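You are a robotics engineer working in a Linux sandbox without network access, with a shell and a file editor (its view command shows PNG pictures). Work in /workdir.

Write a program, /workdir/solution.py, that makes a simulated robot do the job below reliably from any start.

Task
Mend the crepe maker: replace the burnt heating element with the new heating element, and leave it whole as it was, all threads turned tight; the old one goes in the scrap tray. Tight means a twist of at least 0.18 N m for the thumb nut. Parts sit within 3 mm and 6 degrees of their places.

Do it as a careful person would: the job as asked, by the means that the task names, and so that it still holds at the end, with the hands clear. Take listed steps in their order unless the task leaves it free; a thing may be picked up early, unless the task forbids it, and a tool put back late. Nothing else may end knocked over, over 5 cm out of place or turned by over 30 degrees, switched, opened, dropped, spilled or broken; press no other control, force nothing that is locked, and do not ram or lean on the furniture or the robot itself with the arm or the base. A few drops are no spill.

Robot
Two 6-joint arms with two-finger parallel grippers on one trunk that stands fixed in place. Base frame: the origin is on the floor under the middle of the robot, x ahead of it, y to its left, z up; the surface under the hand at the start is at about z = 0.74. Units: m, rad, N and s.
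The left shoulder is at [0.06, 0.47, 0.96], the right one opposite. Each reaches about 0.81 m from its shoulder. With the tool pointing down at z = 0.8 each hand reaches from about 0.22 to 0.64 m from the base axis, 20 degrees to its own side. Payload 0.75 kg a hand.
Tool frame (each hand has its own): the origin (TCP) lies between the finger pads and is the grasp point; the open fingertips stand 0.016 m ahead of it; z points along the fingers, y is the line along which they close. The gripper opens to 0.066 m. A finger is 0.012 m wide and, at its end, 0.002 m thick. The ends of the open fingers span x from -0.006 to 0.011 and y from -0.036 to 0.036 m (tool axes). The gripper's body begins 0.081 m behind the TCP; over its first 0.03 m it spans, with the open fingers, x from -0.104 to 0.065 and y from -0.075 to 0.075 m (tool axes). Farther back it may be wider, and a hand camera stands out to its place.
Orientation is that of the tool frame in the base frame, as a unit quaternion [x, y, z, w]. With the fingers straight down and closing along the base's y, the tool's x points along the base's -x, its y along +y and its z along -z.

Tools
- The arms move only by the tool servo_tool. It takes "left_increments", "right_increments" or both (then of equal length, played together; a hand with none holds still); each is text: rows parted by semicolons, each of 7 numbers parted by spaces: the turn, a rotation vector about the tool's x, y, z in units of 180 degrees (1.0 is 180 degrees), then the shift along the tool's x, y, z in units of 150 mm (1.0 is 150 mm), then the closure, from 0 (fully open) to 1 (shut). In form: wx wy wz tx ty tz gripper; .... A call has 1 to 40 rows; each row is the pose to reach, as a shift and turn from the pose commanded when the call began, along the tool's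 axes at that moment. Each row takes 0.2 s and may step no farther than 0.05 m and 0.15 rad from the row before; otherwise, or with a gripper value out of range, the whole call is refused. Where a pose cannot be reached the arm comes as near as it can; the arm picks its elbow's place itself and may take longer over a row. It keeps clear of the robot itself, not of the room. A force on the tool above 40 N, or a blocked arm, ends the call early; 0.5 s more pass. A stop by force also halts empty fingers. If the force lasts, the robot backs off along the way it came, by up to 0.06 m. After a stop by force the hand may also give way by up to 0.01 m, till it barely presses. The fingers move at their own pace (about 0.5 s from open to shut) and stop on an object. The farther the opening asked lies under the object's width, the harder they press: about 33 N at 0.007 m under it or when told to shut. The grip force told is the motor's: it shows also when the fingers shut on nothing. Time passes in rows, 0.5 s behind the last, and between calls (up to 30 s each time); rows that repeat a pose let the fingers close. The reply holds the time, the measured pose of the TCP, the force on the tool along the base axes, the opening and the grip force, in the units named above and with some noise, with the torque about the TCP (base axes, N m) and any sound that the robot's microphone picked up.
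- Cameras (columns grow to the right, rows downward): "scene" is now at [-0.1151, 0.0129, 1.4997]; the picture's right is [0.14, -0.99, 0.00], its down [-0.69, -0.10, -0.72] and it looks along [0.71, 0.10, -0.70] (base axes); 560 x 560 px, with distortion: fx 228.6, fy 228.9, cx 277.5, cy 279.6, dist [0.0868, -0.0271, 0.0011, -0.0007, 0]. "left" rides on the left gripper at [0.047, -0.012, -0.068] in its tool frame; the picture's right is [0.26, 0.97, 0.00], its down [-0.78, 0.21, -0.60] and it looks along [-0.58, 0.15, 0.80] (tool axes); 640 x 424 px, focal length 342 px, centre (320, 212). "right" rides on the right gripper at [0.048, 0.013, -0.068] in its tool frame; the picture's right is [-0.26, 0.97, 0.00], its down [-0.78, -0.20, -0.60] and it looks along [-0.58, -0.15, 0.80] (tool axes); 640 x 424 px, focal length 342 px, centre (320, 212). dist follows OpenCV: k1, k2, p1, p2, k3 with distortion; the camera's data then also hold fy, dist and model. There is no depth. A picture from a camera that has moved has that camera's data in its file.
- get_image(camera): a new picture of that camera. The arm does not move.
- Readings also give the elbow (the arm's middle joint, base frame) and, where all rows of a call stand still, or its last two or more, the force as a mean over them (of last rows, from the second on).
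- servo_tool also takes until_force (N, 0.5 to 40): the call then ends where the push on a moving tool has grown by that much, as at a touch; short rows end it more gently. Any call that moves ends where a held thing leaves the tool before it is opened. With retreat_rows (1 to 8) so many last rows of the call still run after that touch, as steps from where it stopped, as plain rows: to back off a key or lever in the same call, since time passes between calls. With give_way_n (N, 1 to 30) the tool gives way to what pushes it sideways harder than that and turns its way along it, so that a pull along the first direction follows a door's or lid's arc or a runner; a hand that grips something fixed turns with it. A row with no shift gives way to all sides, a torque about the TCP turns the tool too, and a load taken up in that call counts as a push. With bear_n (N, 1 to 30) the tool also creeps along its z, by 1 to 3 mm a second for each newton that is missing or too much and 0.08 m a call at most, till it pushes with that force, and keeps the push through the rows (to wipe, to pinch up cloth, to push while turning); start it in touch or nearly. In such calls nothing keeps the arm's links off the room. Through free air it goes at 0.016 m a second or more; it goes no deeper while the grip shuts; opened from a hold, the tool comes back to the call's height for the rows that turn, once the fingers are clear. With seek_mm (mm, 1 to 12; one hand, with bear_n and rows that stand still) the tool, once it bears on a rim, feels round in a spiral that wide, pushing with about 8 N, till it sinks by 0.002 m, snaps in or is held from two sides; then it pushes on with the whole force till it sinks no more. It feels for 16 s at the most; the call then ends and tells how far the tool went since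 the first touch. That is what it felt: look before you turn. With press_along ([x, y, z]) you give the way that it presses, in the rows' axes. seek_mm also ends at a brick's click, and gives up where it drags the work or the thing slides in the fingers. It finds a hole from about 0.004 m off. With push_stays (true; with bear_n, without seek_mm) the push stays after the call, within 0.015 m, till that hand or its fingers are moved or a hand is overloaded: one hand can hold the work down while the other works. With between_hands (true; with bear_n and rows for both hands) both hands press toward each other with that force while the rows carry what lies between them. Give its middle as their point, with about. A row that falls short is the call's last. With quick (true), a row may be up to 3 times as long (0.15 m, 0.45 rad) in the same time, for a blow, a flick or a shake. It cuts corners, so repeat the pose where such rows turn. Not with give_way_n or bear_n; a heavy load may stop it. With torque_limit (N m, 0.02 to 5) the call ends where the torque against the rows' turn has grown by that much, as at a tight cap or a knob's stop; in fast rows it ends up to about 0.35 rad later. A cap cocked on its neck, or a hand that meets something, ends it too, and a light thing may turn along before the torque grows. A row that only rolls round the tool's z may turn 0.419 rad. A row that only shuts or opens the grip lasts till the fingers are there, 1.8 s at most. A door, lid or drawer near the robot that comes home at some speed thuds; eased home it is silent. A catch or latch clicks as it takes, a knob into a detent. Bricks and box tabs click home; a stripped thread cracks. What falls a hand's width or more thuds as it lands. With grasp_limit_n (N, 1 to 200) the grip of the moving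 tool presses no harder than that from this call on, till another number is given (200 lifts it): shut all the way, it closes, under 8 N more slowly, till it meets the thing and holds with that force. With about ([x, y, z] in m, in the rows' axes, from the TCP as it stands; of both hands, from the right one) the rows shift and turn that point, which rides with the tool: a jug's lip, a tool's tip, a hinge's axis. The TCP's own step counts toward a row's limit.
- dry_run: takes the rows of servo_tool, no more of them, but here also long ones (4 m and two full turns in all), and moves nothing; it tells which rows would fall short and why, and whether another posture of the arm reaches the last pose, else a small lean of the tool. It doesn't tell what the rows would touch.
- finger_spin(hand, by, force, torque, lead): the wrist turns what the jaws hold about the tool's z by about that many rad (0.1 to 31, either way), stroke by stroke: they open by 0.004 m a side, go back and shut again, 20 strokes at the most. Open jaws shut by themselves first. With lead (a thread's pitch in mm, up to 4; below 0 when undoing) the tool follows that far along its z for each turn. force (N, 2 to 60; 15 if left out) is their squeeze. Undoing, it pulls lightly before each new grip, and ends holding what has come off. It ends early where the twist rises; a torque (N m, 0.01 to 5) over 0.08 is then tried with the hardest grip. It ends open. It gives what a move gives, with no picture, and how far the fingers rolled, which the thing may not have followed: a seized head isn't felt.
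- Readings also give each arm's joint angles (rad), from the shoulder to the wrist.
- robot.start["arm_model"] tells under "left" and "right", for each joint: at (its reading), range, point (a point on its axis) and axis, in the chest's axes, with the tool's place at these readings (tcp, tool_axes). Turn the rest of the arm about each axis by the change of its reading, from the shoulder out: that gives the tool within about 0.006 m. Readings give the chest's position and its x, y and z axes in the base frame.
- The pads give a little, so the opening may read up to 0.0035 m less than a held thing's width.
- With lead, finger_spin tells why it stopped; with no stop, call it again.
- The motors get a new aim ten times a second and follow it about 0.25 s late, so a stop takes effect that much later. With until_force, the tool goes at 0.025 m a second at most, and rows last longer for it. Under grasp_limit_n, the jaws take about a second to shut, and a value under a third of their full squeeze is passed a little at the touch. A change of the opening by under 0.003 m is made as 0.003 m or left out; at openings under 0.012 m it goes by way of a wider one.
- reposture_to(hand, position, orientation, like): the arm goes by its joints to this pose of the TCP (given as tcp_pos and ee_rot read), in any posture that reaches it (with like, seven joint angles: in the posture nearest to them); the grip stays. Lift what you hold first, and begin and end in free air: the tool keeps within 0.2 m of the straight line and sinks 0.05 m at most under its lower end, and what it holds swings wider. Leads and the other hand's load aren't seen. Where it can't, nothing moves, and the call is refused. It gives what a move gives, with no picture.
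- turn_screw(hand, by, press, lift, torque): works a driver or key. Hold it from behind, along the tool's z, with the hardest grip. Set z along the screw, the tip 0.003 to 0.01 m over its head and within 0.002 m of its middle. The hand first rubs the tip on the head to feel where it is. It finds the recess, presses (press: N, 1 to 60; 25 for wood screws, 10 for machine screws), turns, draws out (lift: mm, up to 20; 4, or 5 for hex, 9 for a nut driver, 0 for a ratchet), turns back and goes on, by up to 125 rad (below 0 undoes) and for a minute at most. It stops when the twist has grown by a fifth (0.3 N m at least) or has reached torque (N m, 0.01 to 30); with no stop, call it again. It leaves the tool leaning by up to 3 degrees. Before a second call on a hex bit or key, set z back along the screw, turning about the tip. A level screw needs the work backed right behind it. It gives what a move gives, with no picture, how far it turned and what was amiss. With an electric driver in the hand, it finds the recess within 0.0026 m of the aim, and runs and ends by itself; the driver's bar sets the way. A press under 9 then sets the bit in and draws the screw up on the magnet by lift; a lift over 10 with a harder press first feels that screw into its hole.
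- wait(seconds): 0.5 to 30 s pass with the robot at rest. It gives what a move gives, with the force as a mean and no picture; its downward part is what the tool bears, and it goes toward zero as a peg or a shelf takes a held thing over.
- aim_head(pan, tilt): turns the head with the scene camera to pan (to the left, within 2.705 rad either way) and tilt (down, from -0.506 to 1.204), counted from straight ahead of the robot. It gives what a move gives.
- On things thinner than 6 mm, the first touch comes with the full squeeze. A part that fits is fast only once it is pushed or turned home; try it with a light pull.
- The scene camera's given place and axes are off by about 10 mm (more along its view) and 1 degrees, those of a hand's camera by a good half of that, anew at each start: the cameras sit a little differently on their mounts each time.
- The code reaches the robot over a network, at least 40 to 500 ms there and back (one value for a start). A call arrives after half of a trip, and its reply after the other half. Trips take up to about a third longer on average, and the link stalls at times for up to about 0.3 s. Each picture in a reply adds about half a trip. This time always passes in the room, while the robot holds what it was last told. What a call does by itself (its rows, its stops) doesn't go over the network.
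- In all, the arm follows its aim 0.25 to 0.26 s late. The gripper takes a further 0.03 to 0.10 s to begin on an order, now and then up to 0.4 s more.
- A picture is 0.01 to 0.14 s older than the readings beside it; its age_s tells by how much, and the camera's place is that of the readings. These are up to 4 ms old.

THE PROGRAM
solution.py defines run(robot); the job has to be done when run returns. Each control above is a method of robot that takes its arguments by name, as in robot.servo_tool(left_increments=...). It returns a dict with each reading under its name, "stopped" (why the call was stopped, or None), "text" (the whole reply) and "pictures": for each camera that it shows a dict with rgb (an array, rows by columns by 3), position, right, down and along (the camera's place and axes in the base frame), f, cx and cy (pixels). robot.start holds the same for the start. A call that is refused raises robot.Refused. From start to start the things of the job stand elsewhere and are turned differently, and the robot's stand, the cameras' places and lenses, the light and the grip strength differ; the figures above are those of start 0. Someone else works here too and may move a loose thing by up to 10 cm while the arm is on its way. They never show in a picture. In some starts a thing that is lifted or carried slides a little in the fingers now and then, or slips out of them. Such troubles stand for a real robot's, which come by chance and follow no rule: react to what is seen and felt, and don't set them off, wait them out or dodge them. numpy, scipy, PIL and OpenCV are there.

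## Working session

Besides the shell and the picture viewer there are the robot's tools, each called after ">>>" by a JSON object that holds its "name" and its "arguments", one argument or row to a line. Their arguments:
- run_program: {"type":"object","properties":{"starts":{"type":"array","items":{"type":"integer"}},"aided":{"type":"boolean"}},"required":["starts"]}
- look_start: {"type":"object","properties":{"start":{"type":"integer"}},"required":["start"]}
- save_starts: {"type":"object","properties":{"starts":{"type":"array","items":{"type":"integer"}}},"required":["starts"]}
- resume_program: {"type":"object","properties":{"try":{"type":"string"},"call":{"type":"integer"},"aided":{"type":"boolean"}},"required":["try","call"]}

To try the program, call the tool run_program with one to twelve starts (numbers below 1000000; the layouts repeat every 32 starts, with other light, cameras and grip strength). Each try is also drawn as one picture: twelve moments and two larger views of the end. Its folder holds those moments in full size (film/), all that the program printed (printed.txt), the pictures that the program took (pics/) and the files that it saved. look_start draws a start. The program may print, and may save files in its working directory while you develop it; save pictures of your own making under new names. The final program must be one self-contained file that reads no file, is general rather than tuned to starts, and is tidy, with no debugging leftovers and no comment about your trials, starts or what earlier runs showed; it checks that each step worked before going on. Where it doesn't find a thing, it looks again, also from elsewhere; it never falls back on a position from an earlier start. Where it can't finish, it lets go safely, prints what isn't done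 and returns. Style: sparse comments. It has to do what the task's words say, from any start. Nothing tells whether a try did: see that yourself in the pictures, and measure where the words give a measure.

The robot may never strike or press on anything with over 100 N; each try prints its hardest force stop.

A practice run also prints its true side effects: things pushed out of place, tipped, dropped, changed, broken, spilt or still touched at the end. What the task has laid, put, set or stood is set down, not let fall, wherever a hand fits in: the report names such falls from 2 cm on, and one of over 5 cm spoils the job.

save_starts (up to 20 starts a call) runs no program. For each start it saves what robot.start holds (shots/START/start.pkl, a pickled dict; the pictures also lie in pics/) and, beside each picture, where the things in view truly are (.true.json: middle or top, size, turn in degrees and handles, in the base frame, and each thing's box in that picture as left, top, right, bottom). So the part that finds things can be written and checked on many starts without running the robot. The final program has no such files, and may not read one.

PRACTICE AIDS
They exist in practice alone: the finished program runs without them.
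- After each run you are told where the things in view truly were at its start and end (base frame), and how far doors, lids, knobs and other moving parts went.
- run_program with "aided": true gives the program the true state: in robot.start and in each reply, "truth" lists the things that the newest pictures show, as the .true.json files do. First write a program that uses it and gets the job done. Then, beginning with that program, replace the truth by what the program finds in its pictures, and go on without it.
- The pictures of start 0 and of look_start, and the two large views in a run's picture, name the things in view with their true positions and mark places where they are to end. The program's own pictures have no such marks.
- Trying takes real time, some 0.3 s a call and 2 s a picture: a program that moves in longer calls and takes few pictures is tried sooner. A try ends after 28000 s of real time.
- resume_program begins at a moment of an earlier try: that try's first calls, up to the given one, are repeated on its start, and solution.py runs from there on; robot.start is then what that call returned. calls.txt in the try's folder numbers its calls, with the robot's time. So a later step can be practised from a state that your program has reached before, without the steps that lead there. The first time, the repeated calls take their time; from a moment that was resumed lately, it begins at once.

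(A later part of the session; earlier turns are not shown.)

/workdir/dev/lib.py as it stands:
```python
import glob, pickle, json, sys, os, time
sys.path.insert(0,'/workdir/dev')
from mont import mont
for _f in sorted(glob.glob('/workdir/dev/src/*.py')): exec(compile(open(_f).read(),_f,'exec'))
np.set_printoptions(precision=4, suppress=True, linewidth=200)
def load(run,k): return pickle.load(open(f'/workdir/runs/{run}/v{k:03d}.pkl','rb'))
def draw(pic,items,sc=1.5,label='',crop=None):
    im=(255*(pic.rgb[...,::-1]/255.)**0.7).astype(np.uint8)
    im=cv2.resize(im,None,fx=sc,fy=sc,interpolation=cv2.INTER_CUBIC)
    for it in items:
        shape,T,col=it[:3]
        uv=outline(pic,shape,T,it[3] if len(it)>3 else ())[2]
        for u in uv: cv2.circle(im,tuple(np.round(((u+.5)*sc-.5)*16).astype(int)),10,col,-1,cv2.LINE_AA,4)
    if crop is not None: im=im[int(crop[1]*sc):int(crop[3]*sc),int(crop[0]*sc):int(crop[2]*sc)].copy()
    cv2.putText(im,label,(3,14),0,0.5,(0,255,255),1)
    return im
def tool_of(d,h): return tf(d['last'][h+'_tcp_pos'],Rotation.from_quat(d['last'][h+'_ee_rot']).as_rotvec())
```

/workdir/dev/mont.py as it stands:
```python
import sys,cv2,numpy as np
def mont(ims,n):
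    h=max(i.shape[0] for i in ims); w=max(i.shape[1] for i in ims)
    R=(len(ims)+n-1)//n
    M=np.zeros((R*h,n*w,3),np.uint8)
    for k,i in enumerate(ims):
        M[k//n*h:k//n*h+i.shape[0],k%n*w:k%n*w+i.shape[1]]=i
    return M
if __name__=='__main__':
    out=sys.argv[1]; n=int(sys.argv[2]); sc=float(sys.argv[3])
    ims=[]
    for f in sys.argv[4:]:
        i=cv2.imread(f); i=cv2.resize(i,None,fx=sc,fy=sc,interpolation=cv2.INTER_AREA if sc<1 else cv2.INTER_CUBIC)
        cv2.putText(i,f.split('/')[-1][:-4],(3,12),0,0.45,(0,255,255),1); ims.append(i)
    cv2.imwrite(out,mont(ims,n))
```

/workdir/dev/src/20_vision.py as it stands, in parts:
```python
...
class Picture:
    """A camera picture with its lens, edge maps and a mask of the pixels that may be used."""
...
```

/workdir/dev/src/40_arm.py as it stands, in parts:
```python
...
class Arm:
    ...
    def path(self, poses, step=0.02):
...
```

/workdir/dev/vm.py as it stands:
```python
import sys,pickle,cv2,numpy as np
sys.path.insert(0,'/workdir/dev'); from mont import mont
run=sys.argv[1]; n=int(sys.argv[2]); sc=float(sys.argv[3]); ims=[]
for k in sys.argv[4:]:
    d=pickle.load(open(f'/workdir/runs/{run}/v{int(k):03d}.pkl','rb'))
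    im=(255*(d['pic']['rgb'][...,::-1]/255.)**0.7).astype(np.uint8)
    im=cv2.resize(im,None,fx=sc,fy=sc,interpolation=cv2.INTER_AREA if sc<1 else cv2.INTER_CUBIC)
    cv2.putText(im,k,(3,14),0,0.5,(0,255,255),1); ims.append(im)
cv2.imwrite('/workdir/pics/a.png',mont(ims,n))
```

>>> {"name": "run_program", "arguments": {
  "starts": [8,0,7,17,24,14,13,15],
  "aided": true
}}

```text
start 8: the program ran to its end; ended at 234 s after 140 calls; force stops 0; side effects: none; picture: runs/011_start8/film.png
truly, at the start (base frame, m): crepe maker housing middle [0.454, 0.227, 0.801], turned -82.0 degrees; heating element middle [0.341, -0.048, 0.752], turned -84.0 degrees; crepe plate middle [0.454, 0.227, 0.834], turned -82.0 degrees; thumb nut middle [0.436, 0.355, 0.858], turned -82.0 degrees; thumb nut middle [0.473, 0.098, 0.858], turned -82.0 degrees; maker scrap top [0.6, -0.27, 0.744], turned -90.0 degrees; scrap tray middle [0.6, -0.27, 0.751], turned -90.0 degrees
truly, at the end (base frame, m): crepe maker housing middle [0.451, 0.229, 0.801], turned -80.0 degrees; heating element middle [0.341, -0.048, 0.752], turned -84.0 degrees; crepe plate middle [0.451, 0.229, 0.834], turned -80.0 degrees; thumb nut middle [0.429, 0.357, 0.858], turned 53.0 degrees; thumb nut middle [0.473, 0.101, 0.858], turned -80.0 degrees; maker scrap top [0.6, -0.27, 0.744], turned -90.0 degrees; scrap tray middle [0.6, -0.27, 0.751], turned -90.0 degrees; leaflet middle [0.737, 0.114, 0.873], turned -87.0 degrees
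True True
6 rise 4.2 Fz -4.7 [[0.454, 0.227, 0.801, -82.0, 0], [0.436, 0.355, 0.863, 73.0, 0]] rt468
off True
STATE b call 54
(0, 0) [-130.5   -0.1  114.6] [-0.9, 1.1, 7.3] [[0.435, 0.356, 0.864, 42.0, 0]]
(1.5, 0) [-128.2    6.9  115.9] [2.0, -0.4, 9.7] [[0.439, 0.355, 0.866, 44.0, 1]]
(0, 3) [-130.2    2.5  122. ] [-1.7, -0.8, 14.4] [[0.433, 0.357, 0.872, 46.0, 7]]
(-4.5, 0) [-126.3   -0.8  122.4] [-0.3, -2.6, 16.0] [[0.429, 0.353, 0.872, 44.0, 8]]
(0, 0) [-129.9    0.5  116.2] [-0.2, -0.9, 6.5] [[0.429, 0.357, 0.865, 45.0, 7]]
STATE c call 79
0 True q6 -2.83 [-0.06, -0.01, 0.13] [-4.0, 1.6, 0.5] [[0.429, 0.357, 0.865, 45.0, 7]]
1 True q6 -2.84 [-0.03, -0.02, 0.19] [-2.6, 0.5, -0.1] [[0.429, 0.357, 0.864, 81.0, 0]]
2 True q6 -2.83 [0.21, 0.1, 0.11] [-2.2, 0.3, -0.7] [[0.429, 0.357, 0.863, 113.0, 0]]
3 True q6 -2.84 [0.14, 0.02, 0.12] [-5.6, 0.4, -0.6] [[0.429, 0.357, 0.862, 147.0, 0]]
4 True q6 -2.83 [0.12, -0.05, 0.16] [-0.5, 0.3, 2.8] [[0.429, 0.357, 0.861, -179.0, 0]]
5 True q6 -2.83 [0.19, 0.1, 0.11] [-2.2, -1.0, 0.5] [[0.429, 0.357, 0.86, -145.0, 0]]
6 True q6 -2.84 [0.04, -0.08, 0.13] [-3.9, 0.5, 3.0] [[0.429, 0.357, 0.859, -111.0, 0]]
7 True q6 -2.81 [0.05, 0.02, 0.5] [-2.9, 0.1, 0.3] [[0.429, 0.357, 0.859, -74.0, 0]]
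8 False q6 0.34 [0.0, -0.06, -0.14] [-2.7, 2.1, 0.3] [[0.429, 0.357, 0.858, 54.0, 0]]
STATE d call 126
q6 0.340 [0.0, -0.06, -0.14] [[0.451, 0.229, 0.801, -80.0, 0], [0.429, 0.357, 0.858, 53.0, 0]]
q6 0.330 [-0.05, 0.13, 0.1] [[0.451, 0.229, 0.801, -80.0, 0], [0.429, 0.357, 0.858, 53.0, 0]]
q6 0.313 [0.02, -0.08, 0.1] [[0.451, 0.229, 0.801, -80.0, 0], [0.429, 0.357, 0.858, 53.0, 0]]
q6 0.296 [0.01, 0.15, 0.11] [[0.451, 0.229, 0.801, -80.0, 0], [0.429, 0.357, 0.858, 53.0, 0]]
q6 0.277 [0.01, -0.04, 0.04] [[0.451, 0.229, 0.801, -80.0, 0], [0.429, 0.357, 0.858, 53.0, 0]]
[[0.451, 0.229, 0.801, -80.0, 0], [0.429, 0.357, 0.858, 53.0, 0], [0.473, 0.101, 0.858, -80.0, 0]]

start 0: the program ran to its end; ended at 217 s after 149 calls; force stops 0; side effects: none; picture: runs/011_start0/film.png
truly, at the start (base frame, m): crepe maker housing middle [0.451, 0.2, 0.801], turned -79.0 degrees; heating element middle [0.361, -0.095, 0.752], turned -8.0 degrees; crepe plate middle [0.451, 0.2, 0.834], turned -79.0 degrees; thumb nut middle [0.427, 0.328, 0.858], turned -79.0 degrees; thumb nut middle [0.475, 0.072, 0.858], turned -79.0 degrees; maker scrap top [0.6, -0.17, 0.744], turned -90.0 degrees; leaflet middle [0.74, 0.298, 0.873], turned -88.0 degrees; scrap tray middle [0.6, -0.17, 0.751], turned -90.0 degrees
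truly, at the end (base frame, m): crepe maker housing middle [0.448, 0.201, 0.801], turned -78.0 degrees; heating element middle [0.361, -0.095, 0.752], turned -8.0 degrees; crepe plate middle [0.448, 0.201, 0.834], turned -78.0 degrees; thumb nut middle [0.45, 0.346, 0.809], turned 104.0 degrees; thumb nut middle [0.474, 0.074, 0.858], turned -78.0 degrees; maker scrap top [0.6, -0.17, 0.744], turned -90.0 degrees; leaflet middle [0.74, 0.298, 0.873], turned -88.0 degrees; scrap tray middle [0.6, -0.17, 0.751], turned -90.0 degrees
True True
6 rise 4.9 Fz -4.8 [[0.45, 0.2, 0.801, -79.0, 0], [0.426, 0.328, 0.863, 91.0, 0]] rt472
off True
STATE b call 56
(0, 0) [-129.7    0.7  115.8] [-1.0, 1.6, 7.2] [[0.426, 0.328, 0.864, 61.0, 0]]
(1.5, 0) [-125.7    6.1  124. ] [1.5, -1.1, 14.2] [[0.428, 0.326, 0.871, 63.0, 17]]
(0, 3) [-127.6    2.4  121.1] [-0.8, -1.5, 15.6] [[0.423, 0.328, 0.867, 63.0, 17]]
(-4.5, 0) [-131.7    0.5  128. ] [-6.9, 4.3, 23.7] [[0.419, 0.332, 0.874, 63.0, 22]]
(0, 0) [-129.3    1.7  126.8] [-2.2, 3.0, 25.4] [[0.421, 0.329, 0.875, 61.0, 40]]
STATE c call 81
0 True q6 -2.84 [0.09, -0.08, 0.0] [6.1, 0.2, 3.3] [[0.421, 0.329, 0.875, 61.0, 40]]
1 True q6 -2.84 [0.0, 0.04, 0.09] [-0.1, 0.6, 0.9] [[0.45, 0.346, 0.809, 104.0, 180]]
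2 True q6 -2.85 [0.09, 0.06, 0.02] [-3.7, 1.1, 1.1] [[0.45, 0.346, 0.809, 104.0, 180]]
3 True q6 -2.84 [-0.05, -0.04, 0.05] [-4.3, 0.8, 1.0] [[0.45, 0.346, 0.809, 104.0, 180]]
4 True q6 -2.83 [0.07, 0.02, 0.03] [-2.2, 1.2, 1.2] [[0.45, 0.346, 0.809, 104.0, 180]]
5 True q6 -2.84 [0.03, 0.05, 0.09] [-2.7, 1.0, 0.5] [[0.45, 0.346, 0.809, 104.0, 180]]
6 True q6 -2.84 [0.05, 0.06, 0.08] [2.4, -1.0, 1.5] [[0.45, 0.346, 0.809, 104.0, 180]]
7 True q6 -2.84 [0.0, -0.08, 0.02] [-2.9, 0.5, 0.6] [[0.45, 0.346, 0.809, 104.0, 180]]
8 True q6 -2.84 [0.07, 0.05, 0.03] [-0.8, 0.4, 0.9] [[0.45, 0.346, 0.809, 104.0, 180]]
STATE d call 135
q6 2.850 [-0.06, 0.06, -0.06] [[0.448, 0.201, 0.801, -78.0, 0], [0.45, 0.346, 0.809, 104.0, 180]]
q6 2.840 [-0.03, 0.08, 0.13] [[0.448, 0.201, 0.801, -78.0, 0], [0.45, 0.346, 0.809, 104.0, 180]]
q6 2.826 [-0.09, -0.08, 0.12] [[0.448, 0.201, 0.801, -78.0, 0], [0.45, 0.346, 0.809, 104.0, 180]]
q6 2.807 [-0.09, -0.08, 0.09] [[0.448, 0.201, 0.801, -78.0, 0], [0.45, 0.346, 0.809, 104.0, 180]]
q6 2.784 [-0.08, -0.11, 0.1] [[0.448, 0.201, 0.801, -78.0, 0], [0.45, 0.346, 0.809, 104.0, 180]]
[[0.448, 0.201, 0.801, -78.0, 0], [0.45, 0.346, 0.809, 104.0, 180], [0.474, 0.074, 0.858, -78.0, 0]]

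start 7: the program ran to its end; ended at 96 s after 85 calls; force stops 0; side effects: none; picture: runs/011_start7/film.png
truly, at the start (base frame, m): crepe maker housing middle [0.566, 0.249, 0.801], turned -53.0 degrees; heating element middle [0.472, -0.197, 0.752], turned 164.0 degrees; crepe plate middle [0.566, 0.249, 0.834], turned -53.0 degrees; thumb nut middle [0.489, 0.353, 0.858], turned -53.0 degrees; thumb nut middle [0.644, 0.145, 0.858], turned -53.0 degrees; maker scrap top [0.7, -0.32, 0.744], turned -90.0 degrees
truly, at the end (base frame, m): crepe maker housing middle [0.55, 0.233, 0.801], turned -56.0 degrees; heating element middle [0.472, -0.197, 0.752], turned 164.0 degrees; crepe plate middle [0.55, 0.233, 0.834], turned -56.0 degrees; thumb nut middle [0.477, 0.34, 0.858], turned -56.0 degrees; thumb nut middle [0.623, 0.126, 0.858], turned -56.0 degrees; maker scrap top [0.7, -0.32, 0.744], turned -90.0 degrees; leaflet middle [0.875, 0.036, 0.873], turned -91.0 degrees; scrap tray middle [0.7, -0.32, 0.751], turned -90.0 degrees
True True
drag 1 pitch 0.50 op 36.5 True [ 7.3 11.5 -0.6 -2.   0.4  0.3] [15.6, -5.1, -0.8]
 model miss [-9.5 24.2  0.3 -0.   0.  -2.7] [[0.427, 0.271, 0.801, -98.0, 0]] [0.424 0.279]
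drag 1 pitch 0.00 op 36.0 True [10.9 13.2  2.4 -0.5  0.  -2.1] [14.4, -7.6, -4.9]
 model miss [-11.9  10.8   0.    0.    0.    2.6] [[0.425, 0.27, 0.801, -99.0, 0]] [0.425 0.279]
drag 1 pitch 0.00 op 36.0 True [ 8.6 12.8  1.7 -0.8 -0.1 -2.1] [15.2, -10.3, -6.7]
 model miss [-11.4   9.9  -0.1   0.    0.    2.8] [[0.425, 0.27, 0.801, -99.0, 0]] [0.425 0.279]
STATE a call 45
drag 1 pitch 0.50 op 35.2 True [ -2.2 -33.7  15.9   3.5   1.8   0.8] [-28.1, 8.6, -1.5]
 model miss [ -0.8 -37.8   0.   -0.    0.    1.7] [[0.542, 0.234, 0.801, -58.0, 0]] [0.544 0.246]
drag 1 pitch 0.50 op 36.0 True [ -1.9 -22.5   4.4   1.9   1.3   2. ] [-23.9, 8.4, 0.8]
 model miss [  0.6 -14.7   0.2   0.    0.   -3.2] [[0.55, 0.233, 0.801, -56.0, 0]] [0.551 0.246]
drag 1 pitch 0.50 op 36.2 True [ -0.3 -20.8   1.    1.9   1.8   2. ] [-30.6, 14.5, 8.4]
 model miss [ -0.9 -13.4   0.3   0.    0.   -3.4] [[0.55, 0.233, 0.801, -56.0, 0]] [0.551 0.247]
drag 1 pitch 0.50 op 36.0 True [  0.9 -17.2   1.3   2.3   1.8   1.6] [-30.8, 13.5, 7.1]
 model miss [ -3.2 -10.3   0.1   0.    0.1  -2.8] [[0.55, 0.233, 0.801, -56.0, 0]] [0.552 0.251]

start 17: the program crashed; ended at 66 s after 45 calls; force stops 0; side effects: none; picture: runs/011_start17/film.png
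truly, at the start (base frame, m): crepe maker housing middle [0.51, 0.134, 0.801], turned -50.0 degrees; heating element middle [0.411, -0.187, 0.752], turned -51.0 degrees; crepe plate middle [0.51, 0.134, 0.834], turned -50.0 degrees; thumb nut middle [0.427, 0.233, 0.858], turned -50.0 degrees; thumb nut middle [0.594, 0.034, 0.858], turned -50.0 degrees; maker scrap top [0.65, -0.32, 0.744], turned -90.0 degrees
truly, at the end (base frame, m): crepe maker housing middle [0.397, 0.27, 0.801], turned -95.0 degrees; heating element middle [0.411, -0.187, 0.752], turned -51.0 degrees; crepe plate middle [0.397, 0.27, 0.834], turned -95.0 degrees; thumb nut middle [0.409, 0.4, 0.858], turned -95.0 degrees; thumb nut middle [0.386, 0.141, 0.858], turned -95.0 degrees; maker scrap top [0.65, -0.32, 0.744], turned -90.0 degrees; scrap tray middle [0.65, -0.32, 0.751], turned -90.0 degrees; leaflet middle [0.829, 0.05, 0.873], turned -90.0 degrees
True True
drag 1 pitch 0.65 op 36.1 True [-7.9  4.7 -1.5 -1.1 -1.2  1.1] [14.9, -15.0, -5.9]
 model miss [14.  11.7  0.2  0.  -0.  -0.6] [[0.357, 0.263, 0.801, -73.0, 0]] [0.365 0.256]
drag -1 pitch 0.00 op 36.1 True [-10.5 -12.7   4.8   2.4  -0.4   0.6] [-19.5, -1.3, 3.7]
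 model miss [ 10.7 -14.6  -0.    0.   -0.   -0.4] [[0.406, 0.265, 0.801, -92.0, 0]] [0.413 0.258]
drag 1 pitch 0.00 op 35.9 True [-6.3  5.1  2.5 -0.5 -0.8  0.1] [15.3, -15.8, -0.6]
 model miss [ 7.6  4.8 -0.2  0.   0.   0.3] [[0.397, 0.27, 0.801, -95.0, 0]] [0.405 0.263]
STATE a call 45
Traceback (most recent call last):
  File "solution.py", line 940, in run
    if START in (7, 24, 17): return shift_maker(rig, home)
                                    ~~~~~~~~~~~^^^^^^^^^^^
  File "solution.py", line 864, in shift_maker
    drag(L, g, apply(goal, (g * 0.13, 0, 0)), S)
    ~~~~^^^^^^^^^^^^^^^^^^^^^^^^^^^^^^^^^^^^^^^^
  File "solution.py", line 843, in drag
    pitch = next(t for t in np.arange(0, 0.7, 0.05) if all(arm.reaches(ear_grip(T, g, 0, t), spare=1) for T in (M, way[-1], up(0.035) @ M, up(0.035) @ way[-1])))
StopIteration

start 24: the program ran to its end; ended at 166 s after 115 calls; force stops 0; side effects: none; picture: runs/011_start24/film.png
truly, at the start (base frame, m): crepe maker housing middle [0.51, 0.249, 0.801], turned -143.0 degrees; heating element middle [0.379, -0.1, 0.752], turned -69.0 degrees; crepe plate middle [0.51, 0.249, 0.834], turned -143.0 degrees; thumb nut middle [0.614, 0.327, 0.858], turned -143.0 degrees; thumb nut middle [0.406, 0.171, 0.858], turned -143.0 degrees; maker scrap top [0.65, -0.27, 0.744], turned -90.0 degrees
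truly, at the end (base frame, m): crepe maker housing middle [0.497, 0.237, 0.801], turned -141.0 degrees; heating element middle [0.379, -0.1, 0.752], turned -69.0 degrees; crepe plate middle [0.497, 0.237, 0.834], turned -141.0 degrees; thumb nut middle [0.396, 0.156, 0.858], turned -141.0 degrees; maker scrap top [0.65, -0.27, 0.744], turned -90.0 degrees; scrap tray middle [0.65, -0.27, 0.751], turned -90.0 degrees; leaflet middle [0.829, 0.1, 0.873], turned -90.0 degrees
True True
drag -1 pitch 0.00 op 36.3 True [-4.2 10.4 -4.8 -2.  -0.4 -0. ] [19.4, -7.3, -4.3]
 model miss [-0.2 24.4 -0.1  0.  -0.   3.1] [[0.409, 0.258, 0.801, -109.0, 0]] [0.407 0.268]
drag 1 pitch 0.00 op 36.1 True [ -3.3 -20.3   3.2   3.    1.7   2.4] [-23.8, 20.2, 9.8]
 model miss [  4.4 -11.9   0.1   0.    0.   -3.4] [[0.409, 0.258, 0.801, -109.0, 0]] [0.408 0.266]
drag 1 pitch 0.00 op 36.1 True [ -2.9 -20.1   2.7   3.1   1.5   2.3] [-24.1, 19.6, 9.4]
 model miss [  5.  -12.   -0.1   0.    0.   -3.4] [[0.409, 0.258, 0.801, -109.0, 0]] [0.408 0.266]
drag 1 pitch 0.00 op 36.1 True [ -5.2 -21.    2.3   2.9   1.6   3.1] [-23.9, 18.7, 8.3]
 model miss [  5.9 -12.6   0.    0.    0.   -3.5] [[0.409, 0.258, 0.801, -109.0, 0]] [0.408 0.265]
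drag 1 pitch 0.00 op 36.1 True [ -4.3 -20.5   3.2   2.9   1.7   2.4] [-23.9, 20.7, 8.4]
 model miss [  5.6 -12.2  -0.    0.    0.   -3.5] [[0.409, 0.258, 0.801, -109.0, 0]] [0.408 0.265]
STATE a call 66
drag -1 pitch 0.00 op 36.1 True [-16.5  -2.    3.    1.7  -1.8   1.7] [-31.0, 7.5, 4.8]
 model miss [ 18.8 -11.7   0.2  -0.1   0.   -4. ] [[0.497, 0.237, 0.801, -141.0, 0]] [0.496 0.245]
drag 1 pitch 0.00 op 35.9 True [-17.9   6.    0.7  -0.3  -1.1   0.3] [2.3, -13.4, 0.8]
 model miss [19.6  4.1 -0.2  0.   0.   1.3] [[0.497, 0.237, 0.801, -141.0, 0]] [0.496 0.245]
drag 1 pitch 0.00 op 36.1 True [-20.2   6.1   0.5  -0.6  -0.9   0.8] [4.6, -15.3, -1.8]
 model miss [19.9  4.2 -0.   0.   0.   1.2] [[0.497, 0.237, 0.801, -141.0, 0]] [0.496 0.245]
drag 1 pitch 0.00 op 36.1 True [-19.3   5.7   1.   -0.4  -0.8   0.1] [6.1, -15.2, -3.7]
 model miss [20.1  4.1 -0.1  0.   0.   1.1] [[0.497, 0.237, 0.801, -141.0, 0]] [0.496 0.245]
drag 1 pitch 0.00 op 36.1 True [-21.4   5.3   0.7  -0.2  -0.9   0.8] [2.2, -13.9, -0.9]
 model miss [20.3  3.8 -0.1  0.   0.   1. ] [[0.497, 0.237, 0.801, -141.0, 0]] [0.495 0.245]

start 14: the program ran to its end; ended at 383 s after 188 calls; force stops 0; side effects: none; picture: runs/011_start14/film.png
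truly, at the start (base frame, m): crepe maker housing middle [0.469, 0.214, 0.801], turned -83.0 degrees; heating element middle [0.368, -0.388, 0.752], turned -85.0 degrees; crepe plate middle [0.469, 0.214, 0.834], turned -83.0 degrees; thumb nut middle [0.454, 0.343, 0.858], turned -83.0 degrees; thumb nut middle [0.484, 0.085, 0.858], turned -83.0 degrees; maker scrap top [0.6, -0.27, 0.744], turned -90.0 degrees; scrap tray middle [0.6, -0.27, 0.751], turned -90.0 degrees
truly, at the end (base frame, m): crepe maker housing middle [0.407, 0.271, 0.801], turned -100.0 degrees; heating element middle [0.368, -0.388, 0.752], turned -85.0 degrees; clamp bar middle [0.407, 0.271, 0.819], turned -100.0 degrees; crepe plate middle [0.36, -0.159, 0.761], turned -82.0 degrees; thumb nut middle [0.407, 0.271, 0.833], turned -100.0 degrees; thumb nut middle [0.332, 0.548, 0.749], turned -123.0 degrees; thumb nut middle [0.33, 0.607, 0.749], turned -90.0 degrees; burnt heating element middle [0.401, 0.272, 0.818], turned -99.0 degrees; maker scrap top [0.6, -0.27, 0.744], turned -90.0 degrees; scrap tray middle [0.6, -0.27, 0.751], turned -90.0 degrees; leaflet middle [0.767, 0.144, 0.873], turned -88.0 degrees
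call 35
6 rise 5.7 Fz -5.1 [[0.408, 0.271, 0.801, -100.0, 0], [0.429, 0.399, 0.863, 63.0, 0]] rt723
off True
park dz -0.1 [-3.9, -0.5, 13.2]
6 rise 4.6 Fz -4.3 [[0.408, 0.271, 0.801, -100.0, 0], [0.332, 0.548, 0.749, -123.0, 0]] rt1218
off True
park dz -0.4 [-5.0, -4.3, 19.6]
STATE b call 137
right [ 0.1 -1.3  0.4  0.1  0.  -0.1]
left [ 0.6  0.2  0.1  0.1 -0.2  0.1]
STATE p call 152
[[0.408, 0.271, 0.801, -100.0, 0], [0.406, 0.27, 0.842, -100.0, 2]] [2.7, 0.6, -12.6] [3.8, 7.9, -9.7] 0.0558 0.0558
up [1.2, -3.4, -10.2] [1.1, 3.9, -9.2] [array([-1.9, -2.4,  8.1,  1.4, -0.5, -0.3]), array([13.3,  3.9, 14.2, -0.6,  1.9,  0.7])]
[[0.407, 0.271, 0.801, -100.0, 0], [0.404, 0.269, 0.891, -99.0, 2]]
down [0.5, -1.2, -2.1] [-0.4, 0.7, -2.0] [array([ 3.5, -2.2,  9.7, -0.1,  1.7,  0.2]), array([-1.5,  4. ,  4.8, -0.2, -1.2,  0.1])]
[-3.8, 4.5, 17.1] [-9.8, -3.0, 13.7]
[[0.407, 0.271, 0.801, -100.0, 0], [0.36, -0.159, 0.761, -82.0, 0]]
STATE c call 166
[{'name': 'crepe maker housing', 'centre': [0.407, 0.271, 0.801], 'size': [0.3, 0.24, 0.123], 'yaw': -100.0, 'tilt': 0, 'foot_top_z': [0.74, 0.863]}, {'name': 'heating element', 'centre': [0.368, -0.388, 0.752], 'size': [0.152, 0.164, 0.025], 'yaw': -85.0, 'tilt': 0, 'foot_top_z': [0.74, 0.765]}, {'name': 'clamp bar', 'centre': [0.407, 0.271, 0.819], 'size': [0.16, 0.02, 0.01], 'yaw': -100.0, 'tilt': 0, 'foot_top_z': [0.814, 0.824]}, {'name': 'crepe plate', 'centre': [0.36, -0.159, 0.761], 'size': [0.354, 0.219, 0.042], 'yaw': -82.0, 'tilt': 0, 'foot_top_z': [0.74, 0.782]}, {'name': 'thumb nut', 'centre': [0.407, 0.271, 0.833], 'size': [0.028, 0.028, 0.018], 'yaw': -100.0, 'tilt': 0, 'foot_top_z': [0.824, 0.842]}, {'name': 'thumb nut', 'centre': [0.332, 0.548, 0.749], 'size': [0.028, 0.028, 0.018], 'yaw': -123.0, 'tilt': 0, 'foot_top_z':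 [0.74, 0.758]}, {'name': 'thumb nut', 'centre': [0.33, 0.607, 0.749], 'size': [0.028, 0.028, 0.018], 'yaw': -90.0, 'tilt': 0, 'foot_top_z': [0.74, 0.758]}, {'name': 'burnt heating element', 'centre': [0.401, 0.272, 0.818], 'size': [0.152, 0.164, 0.025], 'yaw': -99.0, 'tilt': 0, 'foot_top_z': [0.806, 0.831]}, {'name': 'maker scrap', 'top': [0.6, -0.27, 0.744], 'size': [0.214, 0.209], 'yaw': -90.0}, {'name': 'scrap tray', 'centre': [0.6, -0.27, 0.751], 'size': [0.22, 0.215, 0.022], 'yaw': -90.0, 'tilt': 0, 'foot_top_z': [0.74, 0.762]}, {'name': 'leaflet', 'centre': [0.767, 0.144, 0.873], 'size': [0.42, 0.193, 0.265], 'yaw': -88.0, 'tilt': 0, 'foot_top_z': [0.74, 1.005]}]
STATE d call 188

start 13: the program ran to its end; ended at 313 s after 189 calls; force stops 0; side effects: none; picture: runs/011_start13/film.png
truly, at the start (base frame, m): crepe maker housing middle [0.427, 0.055, 0.801], turned -71.0 degrees; heating element middle [0.367, -0.446, 0.752], turned 107.0 degrees; crepe plate middle [0.427, 0.055, 0.834], turned -71.0 degrees; thumb nut middle [0.385, 0.178, 0.858], turned -71.0 degrees; thumb nut middle [0.47, -0.068, 0.858], turned -71.0 degrees; maker scrap top [0.6, -0.37, 0.744], turned -90.0 degrees
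truly, at the end (base frame, m): crepe maker housing middle [0.401, 0.262, 0.801], turned -96.0 degrees; heating element middle [0.367, -0.446, 0.752], turned 107.0 degrees; clamp bar middle [0.401, 0.262, 0.819], turned -96.0 degrees; crepe plate middle [0.361, -0.16, 0.761], turned -83.0 degrees; thumb nut middle [0.401, 0.262, 0.833], turned -96.0 degrees; thumb nut middle [0.338, 0.548, 0.749], turned -121.0 degrees; thumb nut middle [0.339, 0.608, 0.749], turned -95.0 degrees; burnt heating element middle [0.395, 0.262, 0.818], turned -97.0 degrees; maker scrap top [0.6, -0.37, 0.744], turned -90.0 degrees; leaflet middle [0.712, 0.087, 0.873], turned -92.0 degrees; scrap tray middle [0.6, -0.37, 0.751], turned -90.0 degrees
]
STATE a call 35
6 rise 6.3 Fz -4.5 [[0.401, 0.262, 0.801, -96.0, 0], [0.416, 0.391, 0.863, 65.0, 0]] rt684
off True
park dz -1.0 [-1.0, -0.8, 15.4]
6 rise 4.0 Fz -4.5 [[0.401, 0.262, 0.801, -96.0, 0], [0.338, 0.548, 0.749, -121.0, 0]] rt1128
off True
park dz -0.9 [-2.4, -0.6, 17.0]
STATE b call 139
right [ 1.1 -1.5 -0.6  0.1  0.1  0.6]
left [-1.4 -0.4 -1.2 -0.3 -0.  -0.2]
STATE p call 153
[[0.401, 0.262, 0.801, -96.0, 0], [0.4, 0.261, 0.842, -96.0, 2]] [3.6, -1.5, -12.1] [1.7, 3.5, -8.9] 0.0556 0.056
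up [0.0, -1.2, -9.7] [1.7, 4.0, -9.4] [array([-1. , -3.3,  6.4,  1.3, -0.2, -0.2]), array([13.8,  2.7, 15.9, -0.8,  1.9,  0.1])]
[[0.401, 0.262, 0.801, -96.0, 0], [0.398, 0.261, 0.89, -96.0, 3]]
down [1.1, -2.0, -2.6] [-0.2, -0.4, -1.6] [array([ 5.9, -1.3,  8.2, -0.2,  1.6,  0.1]), array([-1.3,  0.4,  6.5, -0.5, -0.8, -0.8])]
[-3.4, 4.7, 11.8] [-3.6, -2.8, 12.0]
[[0.401, 0.262, 0.801, -96.0, 0], [0.361, -0.16, 0.761, -83.0, 0]]
STATE c call 167
[{'name': 'crepe maker housing', 'centre': [0.401, 0.262, 0.801], 'size': [0.3, 0.24, 0.123], 'yaw': -96.0, 'tilt': 0, 'foot_top_z': [0.74, 0.863]}, {'name': 'heating element', 'centre': [0.367, -0.446, 0.752], 'size': [0.152, 0.164, 0.025], 'yaw': 107.0, 'tilt': 0, 'foot_top_z': [0.74, 0.765]}, {'name': 'clamp bar', 'centre': [0.401, 0.262, 0.819], 'size': [0.16, 0.02, 0.01], 'yaw': -96.0, 'tilt': 0, 'foot_top_z': [0.814, 0.824]}, {'name': 'crepe plate', 'centre': [0.361, -0.16, 0.761], 'size': [0.354, 0.219, 0.042], 'yaw': -83.0, 'tilt': 0, 'foot_top_z': [0.74, 0.782]}, {'name': 'thumb nut', 'centre': [0.401, 0.262, 0.833], 'size': [0.028, 0.028, 0.018], 'yaw': -96.0, 'tilt': 0, 'foot_top_z': [0.824, 0.842]}, {'name': 'thumb nut', 'centre': [0.338, 0.548, 0.749], 'size': [0.028, 0.028, 0.018], 'yaw': -121.0, 'tilt': 0, 'foot_top_z': [0.74, 0.758]}, {'name': 'thumb nut', 'centre': [0.339, 0.608, 0.749], 'size': [0.028, 0.028, 0.018], 'yaw': -95.0, 'tilt': 0, 'foot_top_z': [0.74, 0.758]}, {'name': 'burnt heating element', 'centre': [0.395, 0.262, 0.818], 'size': [0.152, 0.164, 0.025], 'yaw': -97.0, 'tilt': 0, 'foot_top_z': [0.806, 0.831]}, {'name': 'maker scrap', 'top': [0.6, -0.37, 0.744], 'size': [0.214, 0.209], 'yaw': -90.0}, {'name': 'leaflet', 'centre': [0.712, 0.087, 0.873], 'size': [0.42, 0.193, 0.265], 'yaw': -92.0, 'tilt':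 0, 'foot_top_z': [0.74, 1.005]}, {'name': 'scrap tray', 'centre': [0.6, -0.37, 0.751], 'size': [0.22, 0.215, 0.022], 'yaw': -90.0, 'tilt': 0, 'foot_top_z': [0.74, 0.762]}]
STATE d call 189

start 15: the program ran to its end; ended at 332 s after 185 calls; force stops 0; side effects: none; picture: runs/011_start15/film.png
truly, at the start (base frame, m): crepe maker housing middle [0.531, 0.15, 0.801], turned -96.0 degrees; heating element middle [0.384, -0.398, 0.752], turned -68.0 degrees; crepe plate middle [0.531, 0.15, 0.834], turned -96.0 degrees; thumb nut middle [0.545, 0.279, 0.858], turned -96.0 degrees; thumb nut middle [0.516, 0.021, 0.858], turned -96.0 degrees; maker scrap top [0.65, -0.32, 0.744], turned -90.0 degrees
truly, at the end (base frame, m): crepe maker housing middle [0.406, 0.272, 0.801], turned -103.0 degrees; heating element middle [0.384, -0.398, 0.752], turned -68.0 degrees; clamp bar middle [0.406, 0.272, 0.819], turned -103.0 degrees; crepe plate middle [0.36, -0.158, 0.761], turned -82.0 degrees; thumb nut middle [0.406, 0.272, 0.833], turned -103.0 degrees; thumb nut middle [0.333, 0.55, 0.749], turned -137.0 degrees; thumb nut middle [0.337, 0.609, 0.749], turned -102.0 degrees; burnt heating element middle [0.4, 0.275, 0.818], turned -102.0 degrees; maker scrap top [0.65, -0.32, 0.744], turned -90.0 degrees; scrap tray middle [0.65, -0.32, 0.751], turned -90.0 degrees; leaflet middle [0.794, 0.084, 0.873], turned -90.0 degrees
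ll 35
6 rise 5.4 Fz -5.6 [[0.407, 0.273, 0.801, -103.0, 0], [0.435, 0.399, 0.863, 51.0, 0]] rt655
off True
park dz 0.3 [-5.0, 2.2, 19.3]
6 rise 4.1 Fz -7.2 [[0.407, 0.273, 0.801, -103.0, 0], [0.333, 0.55, 0.749, -137.0, 0]] rt1120
off True
park dz -0.4 [0.4, -0.9, 13.4]
STATE b call 134
right [-0.5 -1.1  0.6  0.2  0.1 -0.1]
left [ 0.9 -0.2  0.4 -0.   0.2 -0. ]
STATE p call 149
[[0.407, 0.273, 0.801, -103.0, 0], [0.405, 0.272, 0.842, -103.0, 2]] [1.9, -0.9, -13.5] [4.5, 6.2, -10.2] 0.0558 0.0558
up [-0.9, -2.7, -10.4] [1.6, 3.9, -8.5] [array([-1.3, -3.5,  8.8,  1.3, -0.4, -0.3]), array([14.2,  4.2, 15.8, -0.8,  2. ,  0.5])]
[[0.406, 0.272, 0.801, -103.0, 0], [0.403, 0.271, 0.889, -103.0, 2]]
down [1.3, -4.3, -2.1] [0.9, 1.3, -2.3] [array([ 6.3, -2.3,  9. , -0.3,  1.4,  0.4]), array([-2.6,  4. ,  4.4, -0.5, -1.1,  0. ])]
[-2.7, 1.9, 12.6] [-8.7, -3.2, 14.2]
[[0.406, 0.272, 0.801, -103.0, 0], [0.36, -0.158, 0.761, -82.0, 0]]
STATE c call 163
[{'name': 'crepe maker housing', 'centre': [0.406, 0.272, 0.801], 'size': [0.3, 0.24, 0.123], 'yaw': -103.0, 'tilt': 0, 'foot_top_z': [0.74, 0.863]}, {'name': 'heating element', 'centre': [0.384, -0.398, 0.752], 'size': [0.152, 0.164, 0.025], 'yaw': -68.0, 'tilt': 0, 'foot_top_z': [0.74, 0.765]}, {'name': 'clamp bar', 'centre': [0.406, 0.272, 0.819], 'size': [0.16, 0.02, 0.01], 'yaw': -103.0, 'tilt': 0, 'foot_top_z': [0.814, 0.824]}, {'name': 'crepe plate', 'centre': [0.36, -0.158, 0.761], 'size': [0.354, 0.219, 0.042], 'yaw': -82.0, 'tilt': 0, 'foot_top_z': [0.74, 0.782]}, {'name': 'thumb nut', 'centre': [0.406, 0.272, 0.833], 'size': [0.028, 0.028, 0.018], 'yaw': -103.0, 'tilt': 0, 'foot_top_z': [0.824, 0.842]}, {'name': 'thumb nut', 'centre': [0.333, 0.55, 0.749], 'size': [0.028, 0.028, 0.018], 'yaw': -137.0, 'tilt': 0, 'foot_top_z':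 [0.74, 0.758]}, {'name': 'thumb nut', 'centre': [0.337, 0.609, 0.749], 'size': [0.028, 0.028, 0.018], 'yaw': -102.0, 'tilt': 0, 'foot_top_z': [0.74, 0.758]}, {'name': 'burnt heating element', 'centre': [0.4, 0.275, 0.818], 'size': [0.152, 0.164, 0.025], 'yaw': -102.0, 'tilt': 0, 'foot_top_z': [0.806, 0.831]}, {'name': 'maker scrap', 'top': [0.65, -0.32, 0.744], 'size': [0.214, 0.209], 'yaw': -90.0}, {'name': 'scrap tray', 'centre': [0.65, -0.32, 0.751], 'size': [0.22, 0.215, 0.022], 'yaw': -90.0, 'tilt': 0, 'foot_top_z': [0.74, 0.762]}, {'name': 'leaflet', 'centre': [0.794, 0.084, 0.873], 'size': [0.42, 0.193, 0.265], 'yaw': -90.0, 'tilt': 0, 'foot_top_z': [0.74, 1.005]}]
STATE d call 185
```

```bash
cd /workdir; grep "pic " runs/011_start14/log.txt | tail -14 | tr '\n' ';'; n=$(ls runs/011_start14/v*.pkl | wc -l); python3 dev/vm.py 011_start14 3 0.9 $(seq $((n-8)) $n)
```

```text
#158 pic 41 left;#159 pic 42 right;#165 pic 43 left;#166 pic 44 right;#169 pic 45 left;#171 pic 46 left;#173 pic 47 left;#175 pic 48 left;#177 pic 49 left;#180 pic 50 left;#182 pic 51 left;#184 pic 52 left;#186 pic 53 left;#188 pic 54 left;
```

View /workdir/pics/a.png

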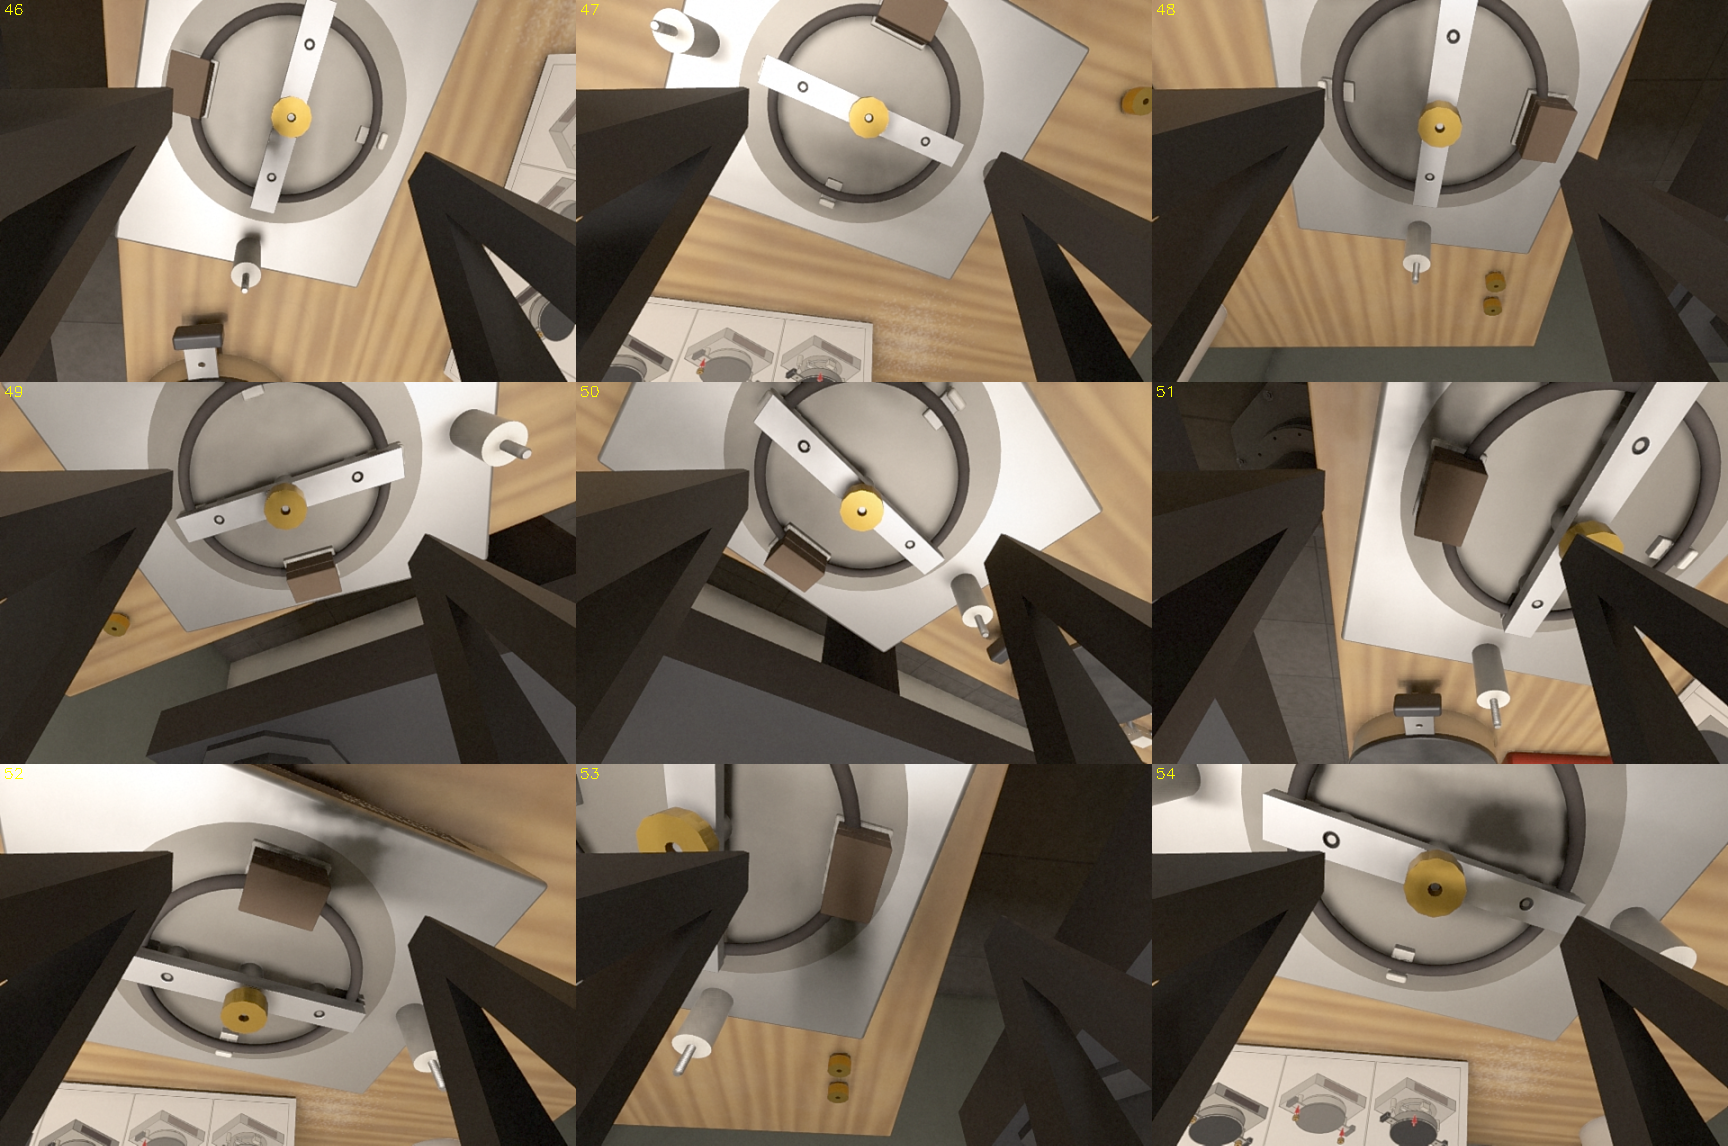

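```bash
cd /workdir/dev; cat ba.py mk.py | head -90; python3 - <<'EOF'
import sys; sys.path.insert(0,'/workdir/dev')
from lib import *
ims=[]
for run,k,c in (('011_start14',52,(230,50,430,220)),('011_start14',51,(260,40,460,210)),('011_start14',49,(240,110,440,280)),('011_start14',54,(100,10,300,180)),('011_start14',54,(220,130,420,300)),('011_start14',54,(360,90,560,260))):
    p=Picture(load(run,k)['pic']); ims.append(draw(p,[],2.8,str(k),c))
cv2.imwrite('/workdir/pics/a.png',mont(ims,3))
EOF
```

```text
from lib import *
def ba(views,poses,priors,build,p,p0,psig,reaches=(6,4,3,2,2),verbose=True):
    """views: list of (pic, pose index, key[, others]); build(p,key)->Shape; priors: list of (T0, sig6)"""
    p=p.copy();n=len(p);m=len(poses)
    for reach in reaches:
        keys=list({v[2] for v in views})
        S={k:build(p,k) for k in keys}
        dS={k:[build(p+np.eye(n)[i]*1e-6,k) for i in range(n)] for k in keys}
        H=np.zeros((n+6*m,n+6*m));g=np.zeros(n+6*m);sh=[]
        for v in views:
            pic,j,k=v[:3];T=poses[j]
            rows,P,uv,normal,w=outline(pic,S[k],T,v[3] if len(v)>3 else ())
            if len(rows)<5: sh.append(0); continue
            off,st=pic.edges_near(uv,normal,reach);sc=max(reach/2.5,.7)
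            vote=st/(1+(off/sc)**2)**2;b=vote.argmax(1);miss=off[np.arange(len(b)),b];vote=vote[np.arange(len(b)),b]*w
            C=apply(T,P);eye=inv(T)[:3,3]
            slope=np.c_[normal,-(normal*C[:,:2]).sum(1)/C[:,2]]*(pic.K[0,0]/C[:,2:])@T[:3,:3]
            Jp=np.array([((d.points(eye,rows)[0]-P)*slope).sum(1)/1e-6 if len(d.data)==len(S[k].data) else np.zeros(len(rows)) for d in dS[k]]).T
            J=np.c_[Jp,slope,np.cross(P,slope)];idx=np.r_[np.arange(n),n+6*j+np.arange(6)]
            H[np.ix_(idx,idx)]+=J.T@(J*vote[:,None]);g[idx]+=J.T@(vote*miss)
            sh.append(((st>.2)&(np.abs(off)<1.3)).any(1).mean())
        H[:n,:n]+=np.diag(1/psig**2);g[:n]-=(p-p0)/psig**2
        for j,(T0,sg) in enumerate(priors):
            i=n+6*j+np.arange(6);W=np.diag(1/np.square(sg)) if np.ndim(sg)==1 else sg
            H[np.ix_(i,i)]+=W;g[i]-=W@twist(inv(T0)@poses[j])
        x=np.linalg.solve(H,g);p+=x[:n]
        for j in range(m): poses[j]=poses[j]@tf(x[n+6*j:n+6*j+3],x[n+6*j+3:n+6*j+6])
    sd=np.sqrt(np.diag(np.linalg.inv(H))[:n])
    return p,sd,np.array(sh)
from ba import *
RUNS=[0,2,3,8,20,23]
def calib(run,h):
    sg=np.array([4*MM]*3+[.4*DEG]*3);T0=inv(MOUNT[h]);views=[]
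    for k in range(2+(h=='right'),8,2):
        d=load(run,k);views.append((Picture(d['pic']),0,round(d['last'][h+'_opening'],4)))
    pic=views[0][0];S=fingers_shape(views[0][2])
    f=max([refine(pic,S,T,sg,reaches=(12,8,5,3),prior=T0) for T in swing(pic,S,T0,reach=48,zooms=(.9,.95,1,1.05,1.1),keep=5)],key=lambda f:f.count)
    poses=[f.T];ba(views,poses,[(T0,sg)],lambda p,k:fingers_shape(k),np.zeros(1),np.zeros(1),np.ones(1),reaches=(3,2,2))
    return inv(poses[0])
names='hx hy hz hr postr ear0 ear1 earw hx0 hx1 hw hz0 hz1 hrr discr disc0 disc1 skr sk0 nutr nut0 nut1 hole colr'.split()
p0=np.array([150,120,60,2,11,105,109,20,159,177,30,97,115,3,109.5,103,110,106,73,13.9,115,127,3,9.])
psig=np.array([.3,.3,8,1,2,3,.5,3,3,.3,4,4,1,1,.5,4,4,3,1,.3,2,.3,1,2])
def maker(p,key=None):
    v=dict(zip(names,p));s=Shape()
    s.box((-v['hx'],-v['hy'],0),(v['hx'],v['hy'],v['hz']),r=v['hr'],foot=False)
    s.drum(0,0,v['discr'],v['disc0'],v['disc1'])
    s.drum(0,0,v['skr'],v['sk0'],v['disc0'],top=False)
    for g in (-1,1):
        s.drum(130*g,0,v['postr'],v['hz'],v['ear0'],top=False)
        s.box((100*g,-v['earw'],v['ear0']),(165*g,v['earw'],v['ear1']))
        s.box((v['hx0']*g,-v['hw'],v['hz0']),(v['hx1']*g,v['hw'],v['hz1']),r=v['hrr'])
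        s.drum(130*g,0,v['nutr'],v['nut0'],v['nut1']);s.circle(130*g,0,v['nut1'],v['hole'])
        s.drum(130*g,0,v['colr'],v['ear1'],v['nut0'],top=False)
    return s
def truthM(d):
    H=[t for t in d['truth'] if t['name']=='crepe maker housing'][0]
    return flat(*H['centre'][:2],TABLE,H['yaw']*DEG)
if __name__=='__main__':
    data=[]
    for s in RUNS:
        run=f'006_start{s}';mo=calib(run,'left');M=truthM(load(run,1))
        for k in range(10,22):
            d=load(run,k);pic=Picture(d['pic']);mask_fingers(pic,mo,.066)
            tool=pic.told@inv(MOUNT['left'])
            data.append((s,k,pic,inv(tool@mo)@M,tool,mo,M,d['last']))
    p=p0.copy();sg=np.array([15*MM]*3+[4*DEG]*3)
    for it in range(2):
        S=maker(p);views=[];poses=[];pri=[];used=[]
        for D in data:
            pic,T0=D[2:4]
            f=max([refine(pic,S,T,sg,reaches=(12,8,5,3),prior=T0) for T in swing(pic,S,T0,reach=48,rolls=(-.05,0,.05),zooms=(.96,1,1.04),keep=3)],key=lambda f:f.count);pic.maps={}
            if it and f.share<.5: print('skip',D[:2],f.share);continue
            views.append((pic,len(poses),0));poses.append(f.T);pri.append((T0,sg));used.append(D)
        p,sd,sh=ba(views,poses,pri,maker,p,p0,psig,reaches=(10,8,6,5,4,3,2,2))
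        print(' '.join(f'{n}={a:.2f}({b:.2f})' for n,a,b in zip(names,p,sd)),np.percentile(sh,[5,25,50]))
    pickle.dump([(D[0],D[1],T,D[4],D[5],D[6],D[7],a) for D,T,a in zip(used,poses,sh)],open('mk.pkl','wb'))
    S=maker(p)
    cv2.imwrite('/workdir/pics/a.png',mont([draw(views[i][0],[(S,poses[i],(0,255,0))],1,'%.2f'%sh[i]) for i in (0,5,6,9,10,11)],3))
```

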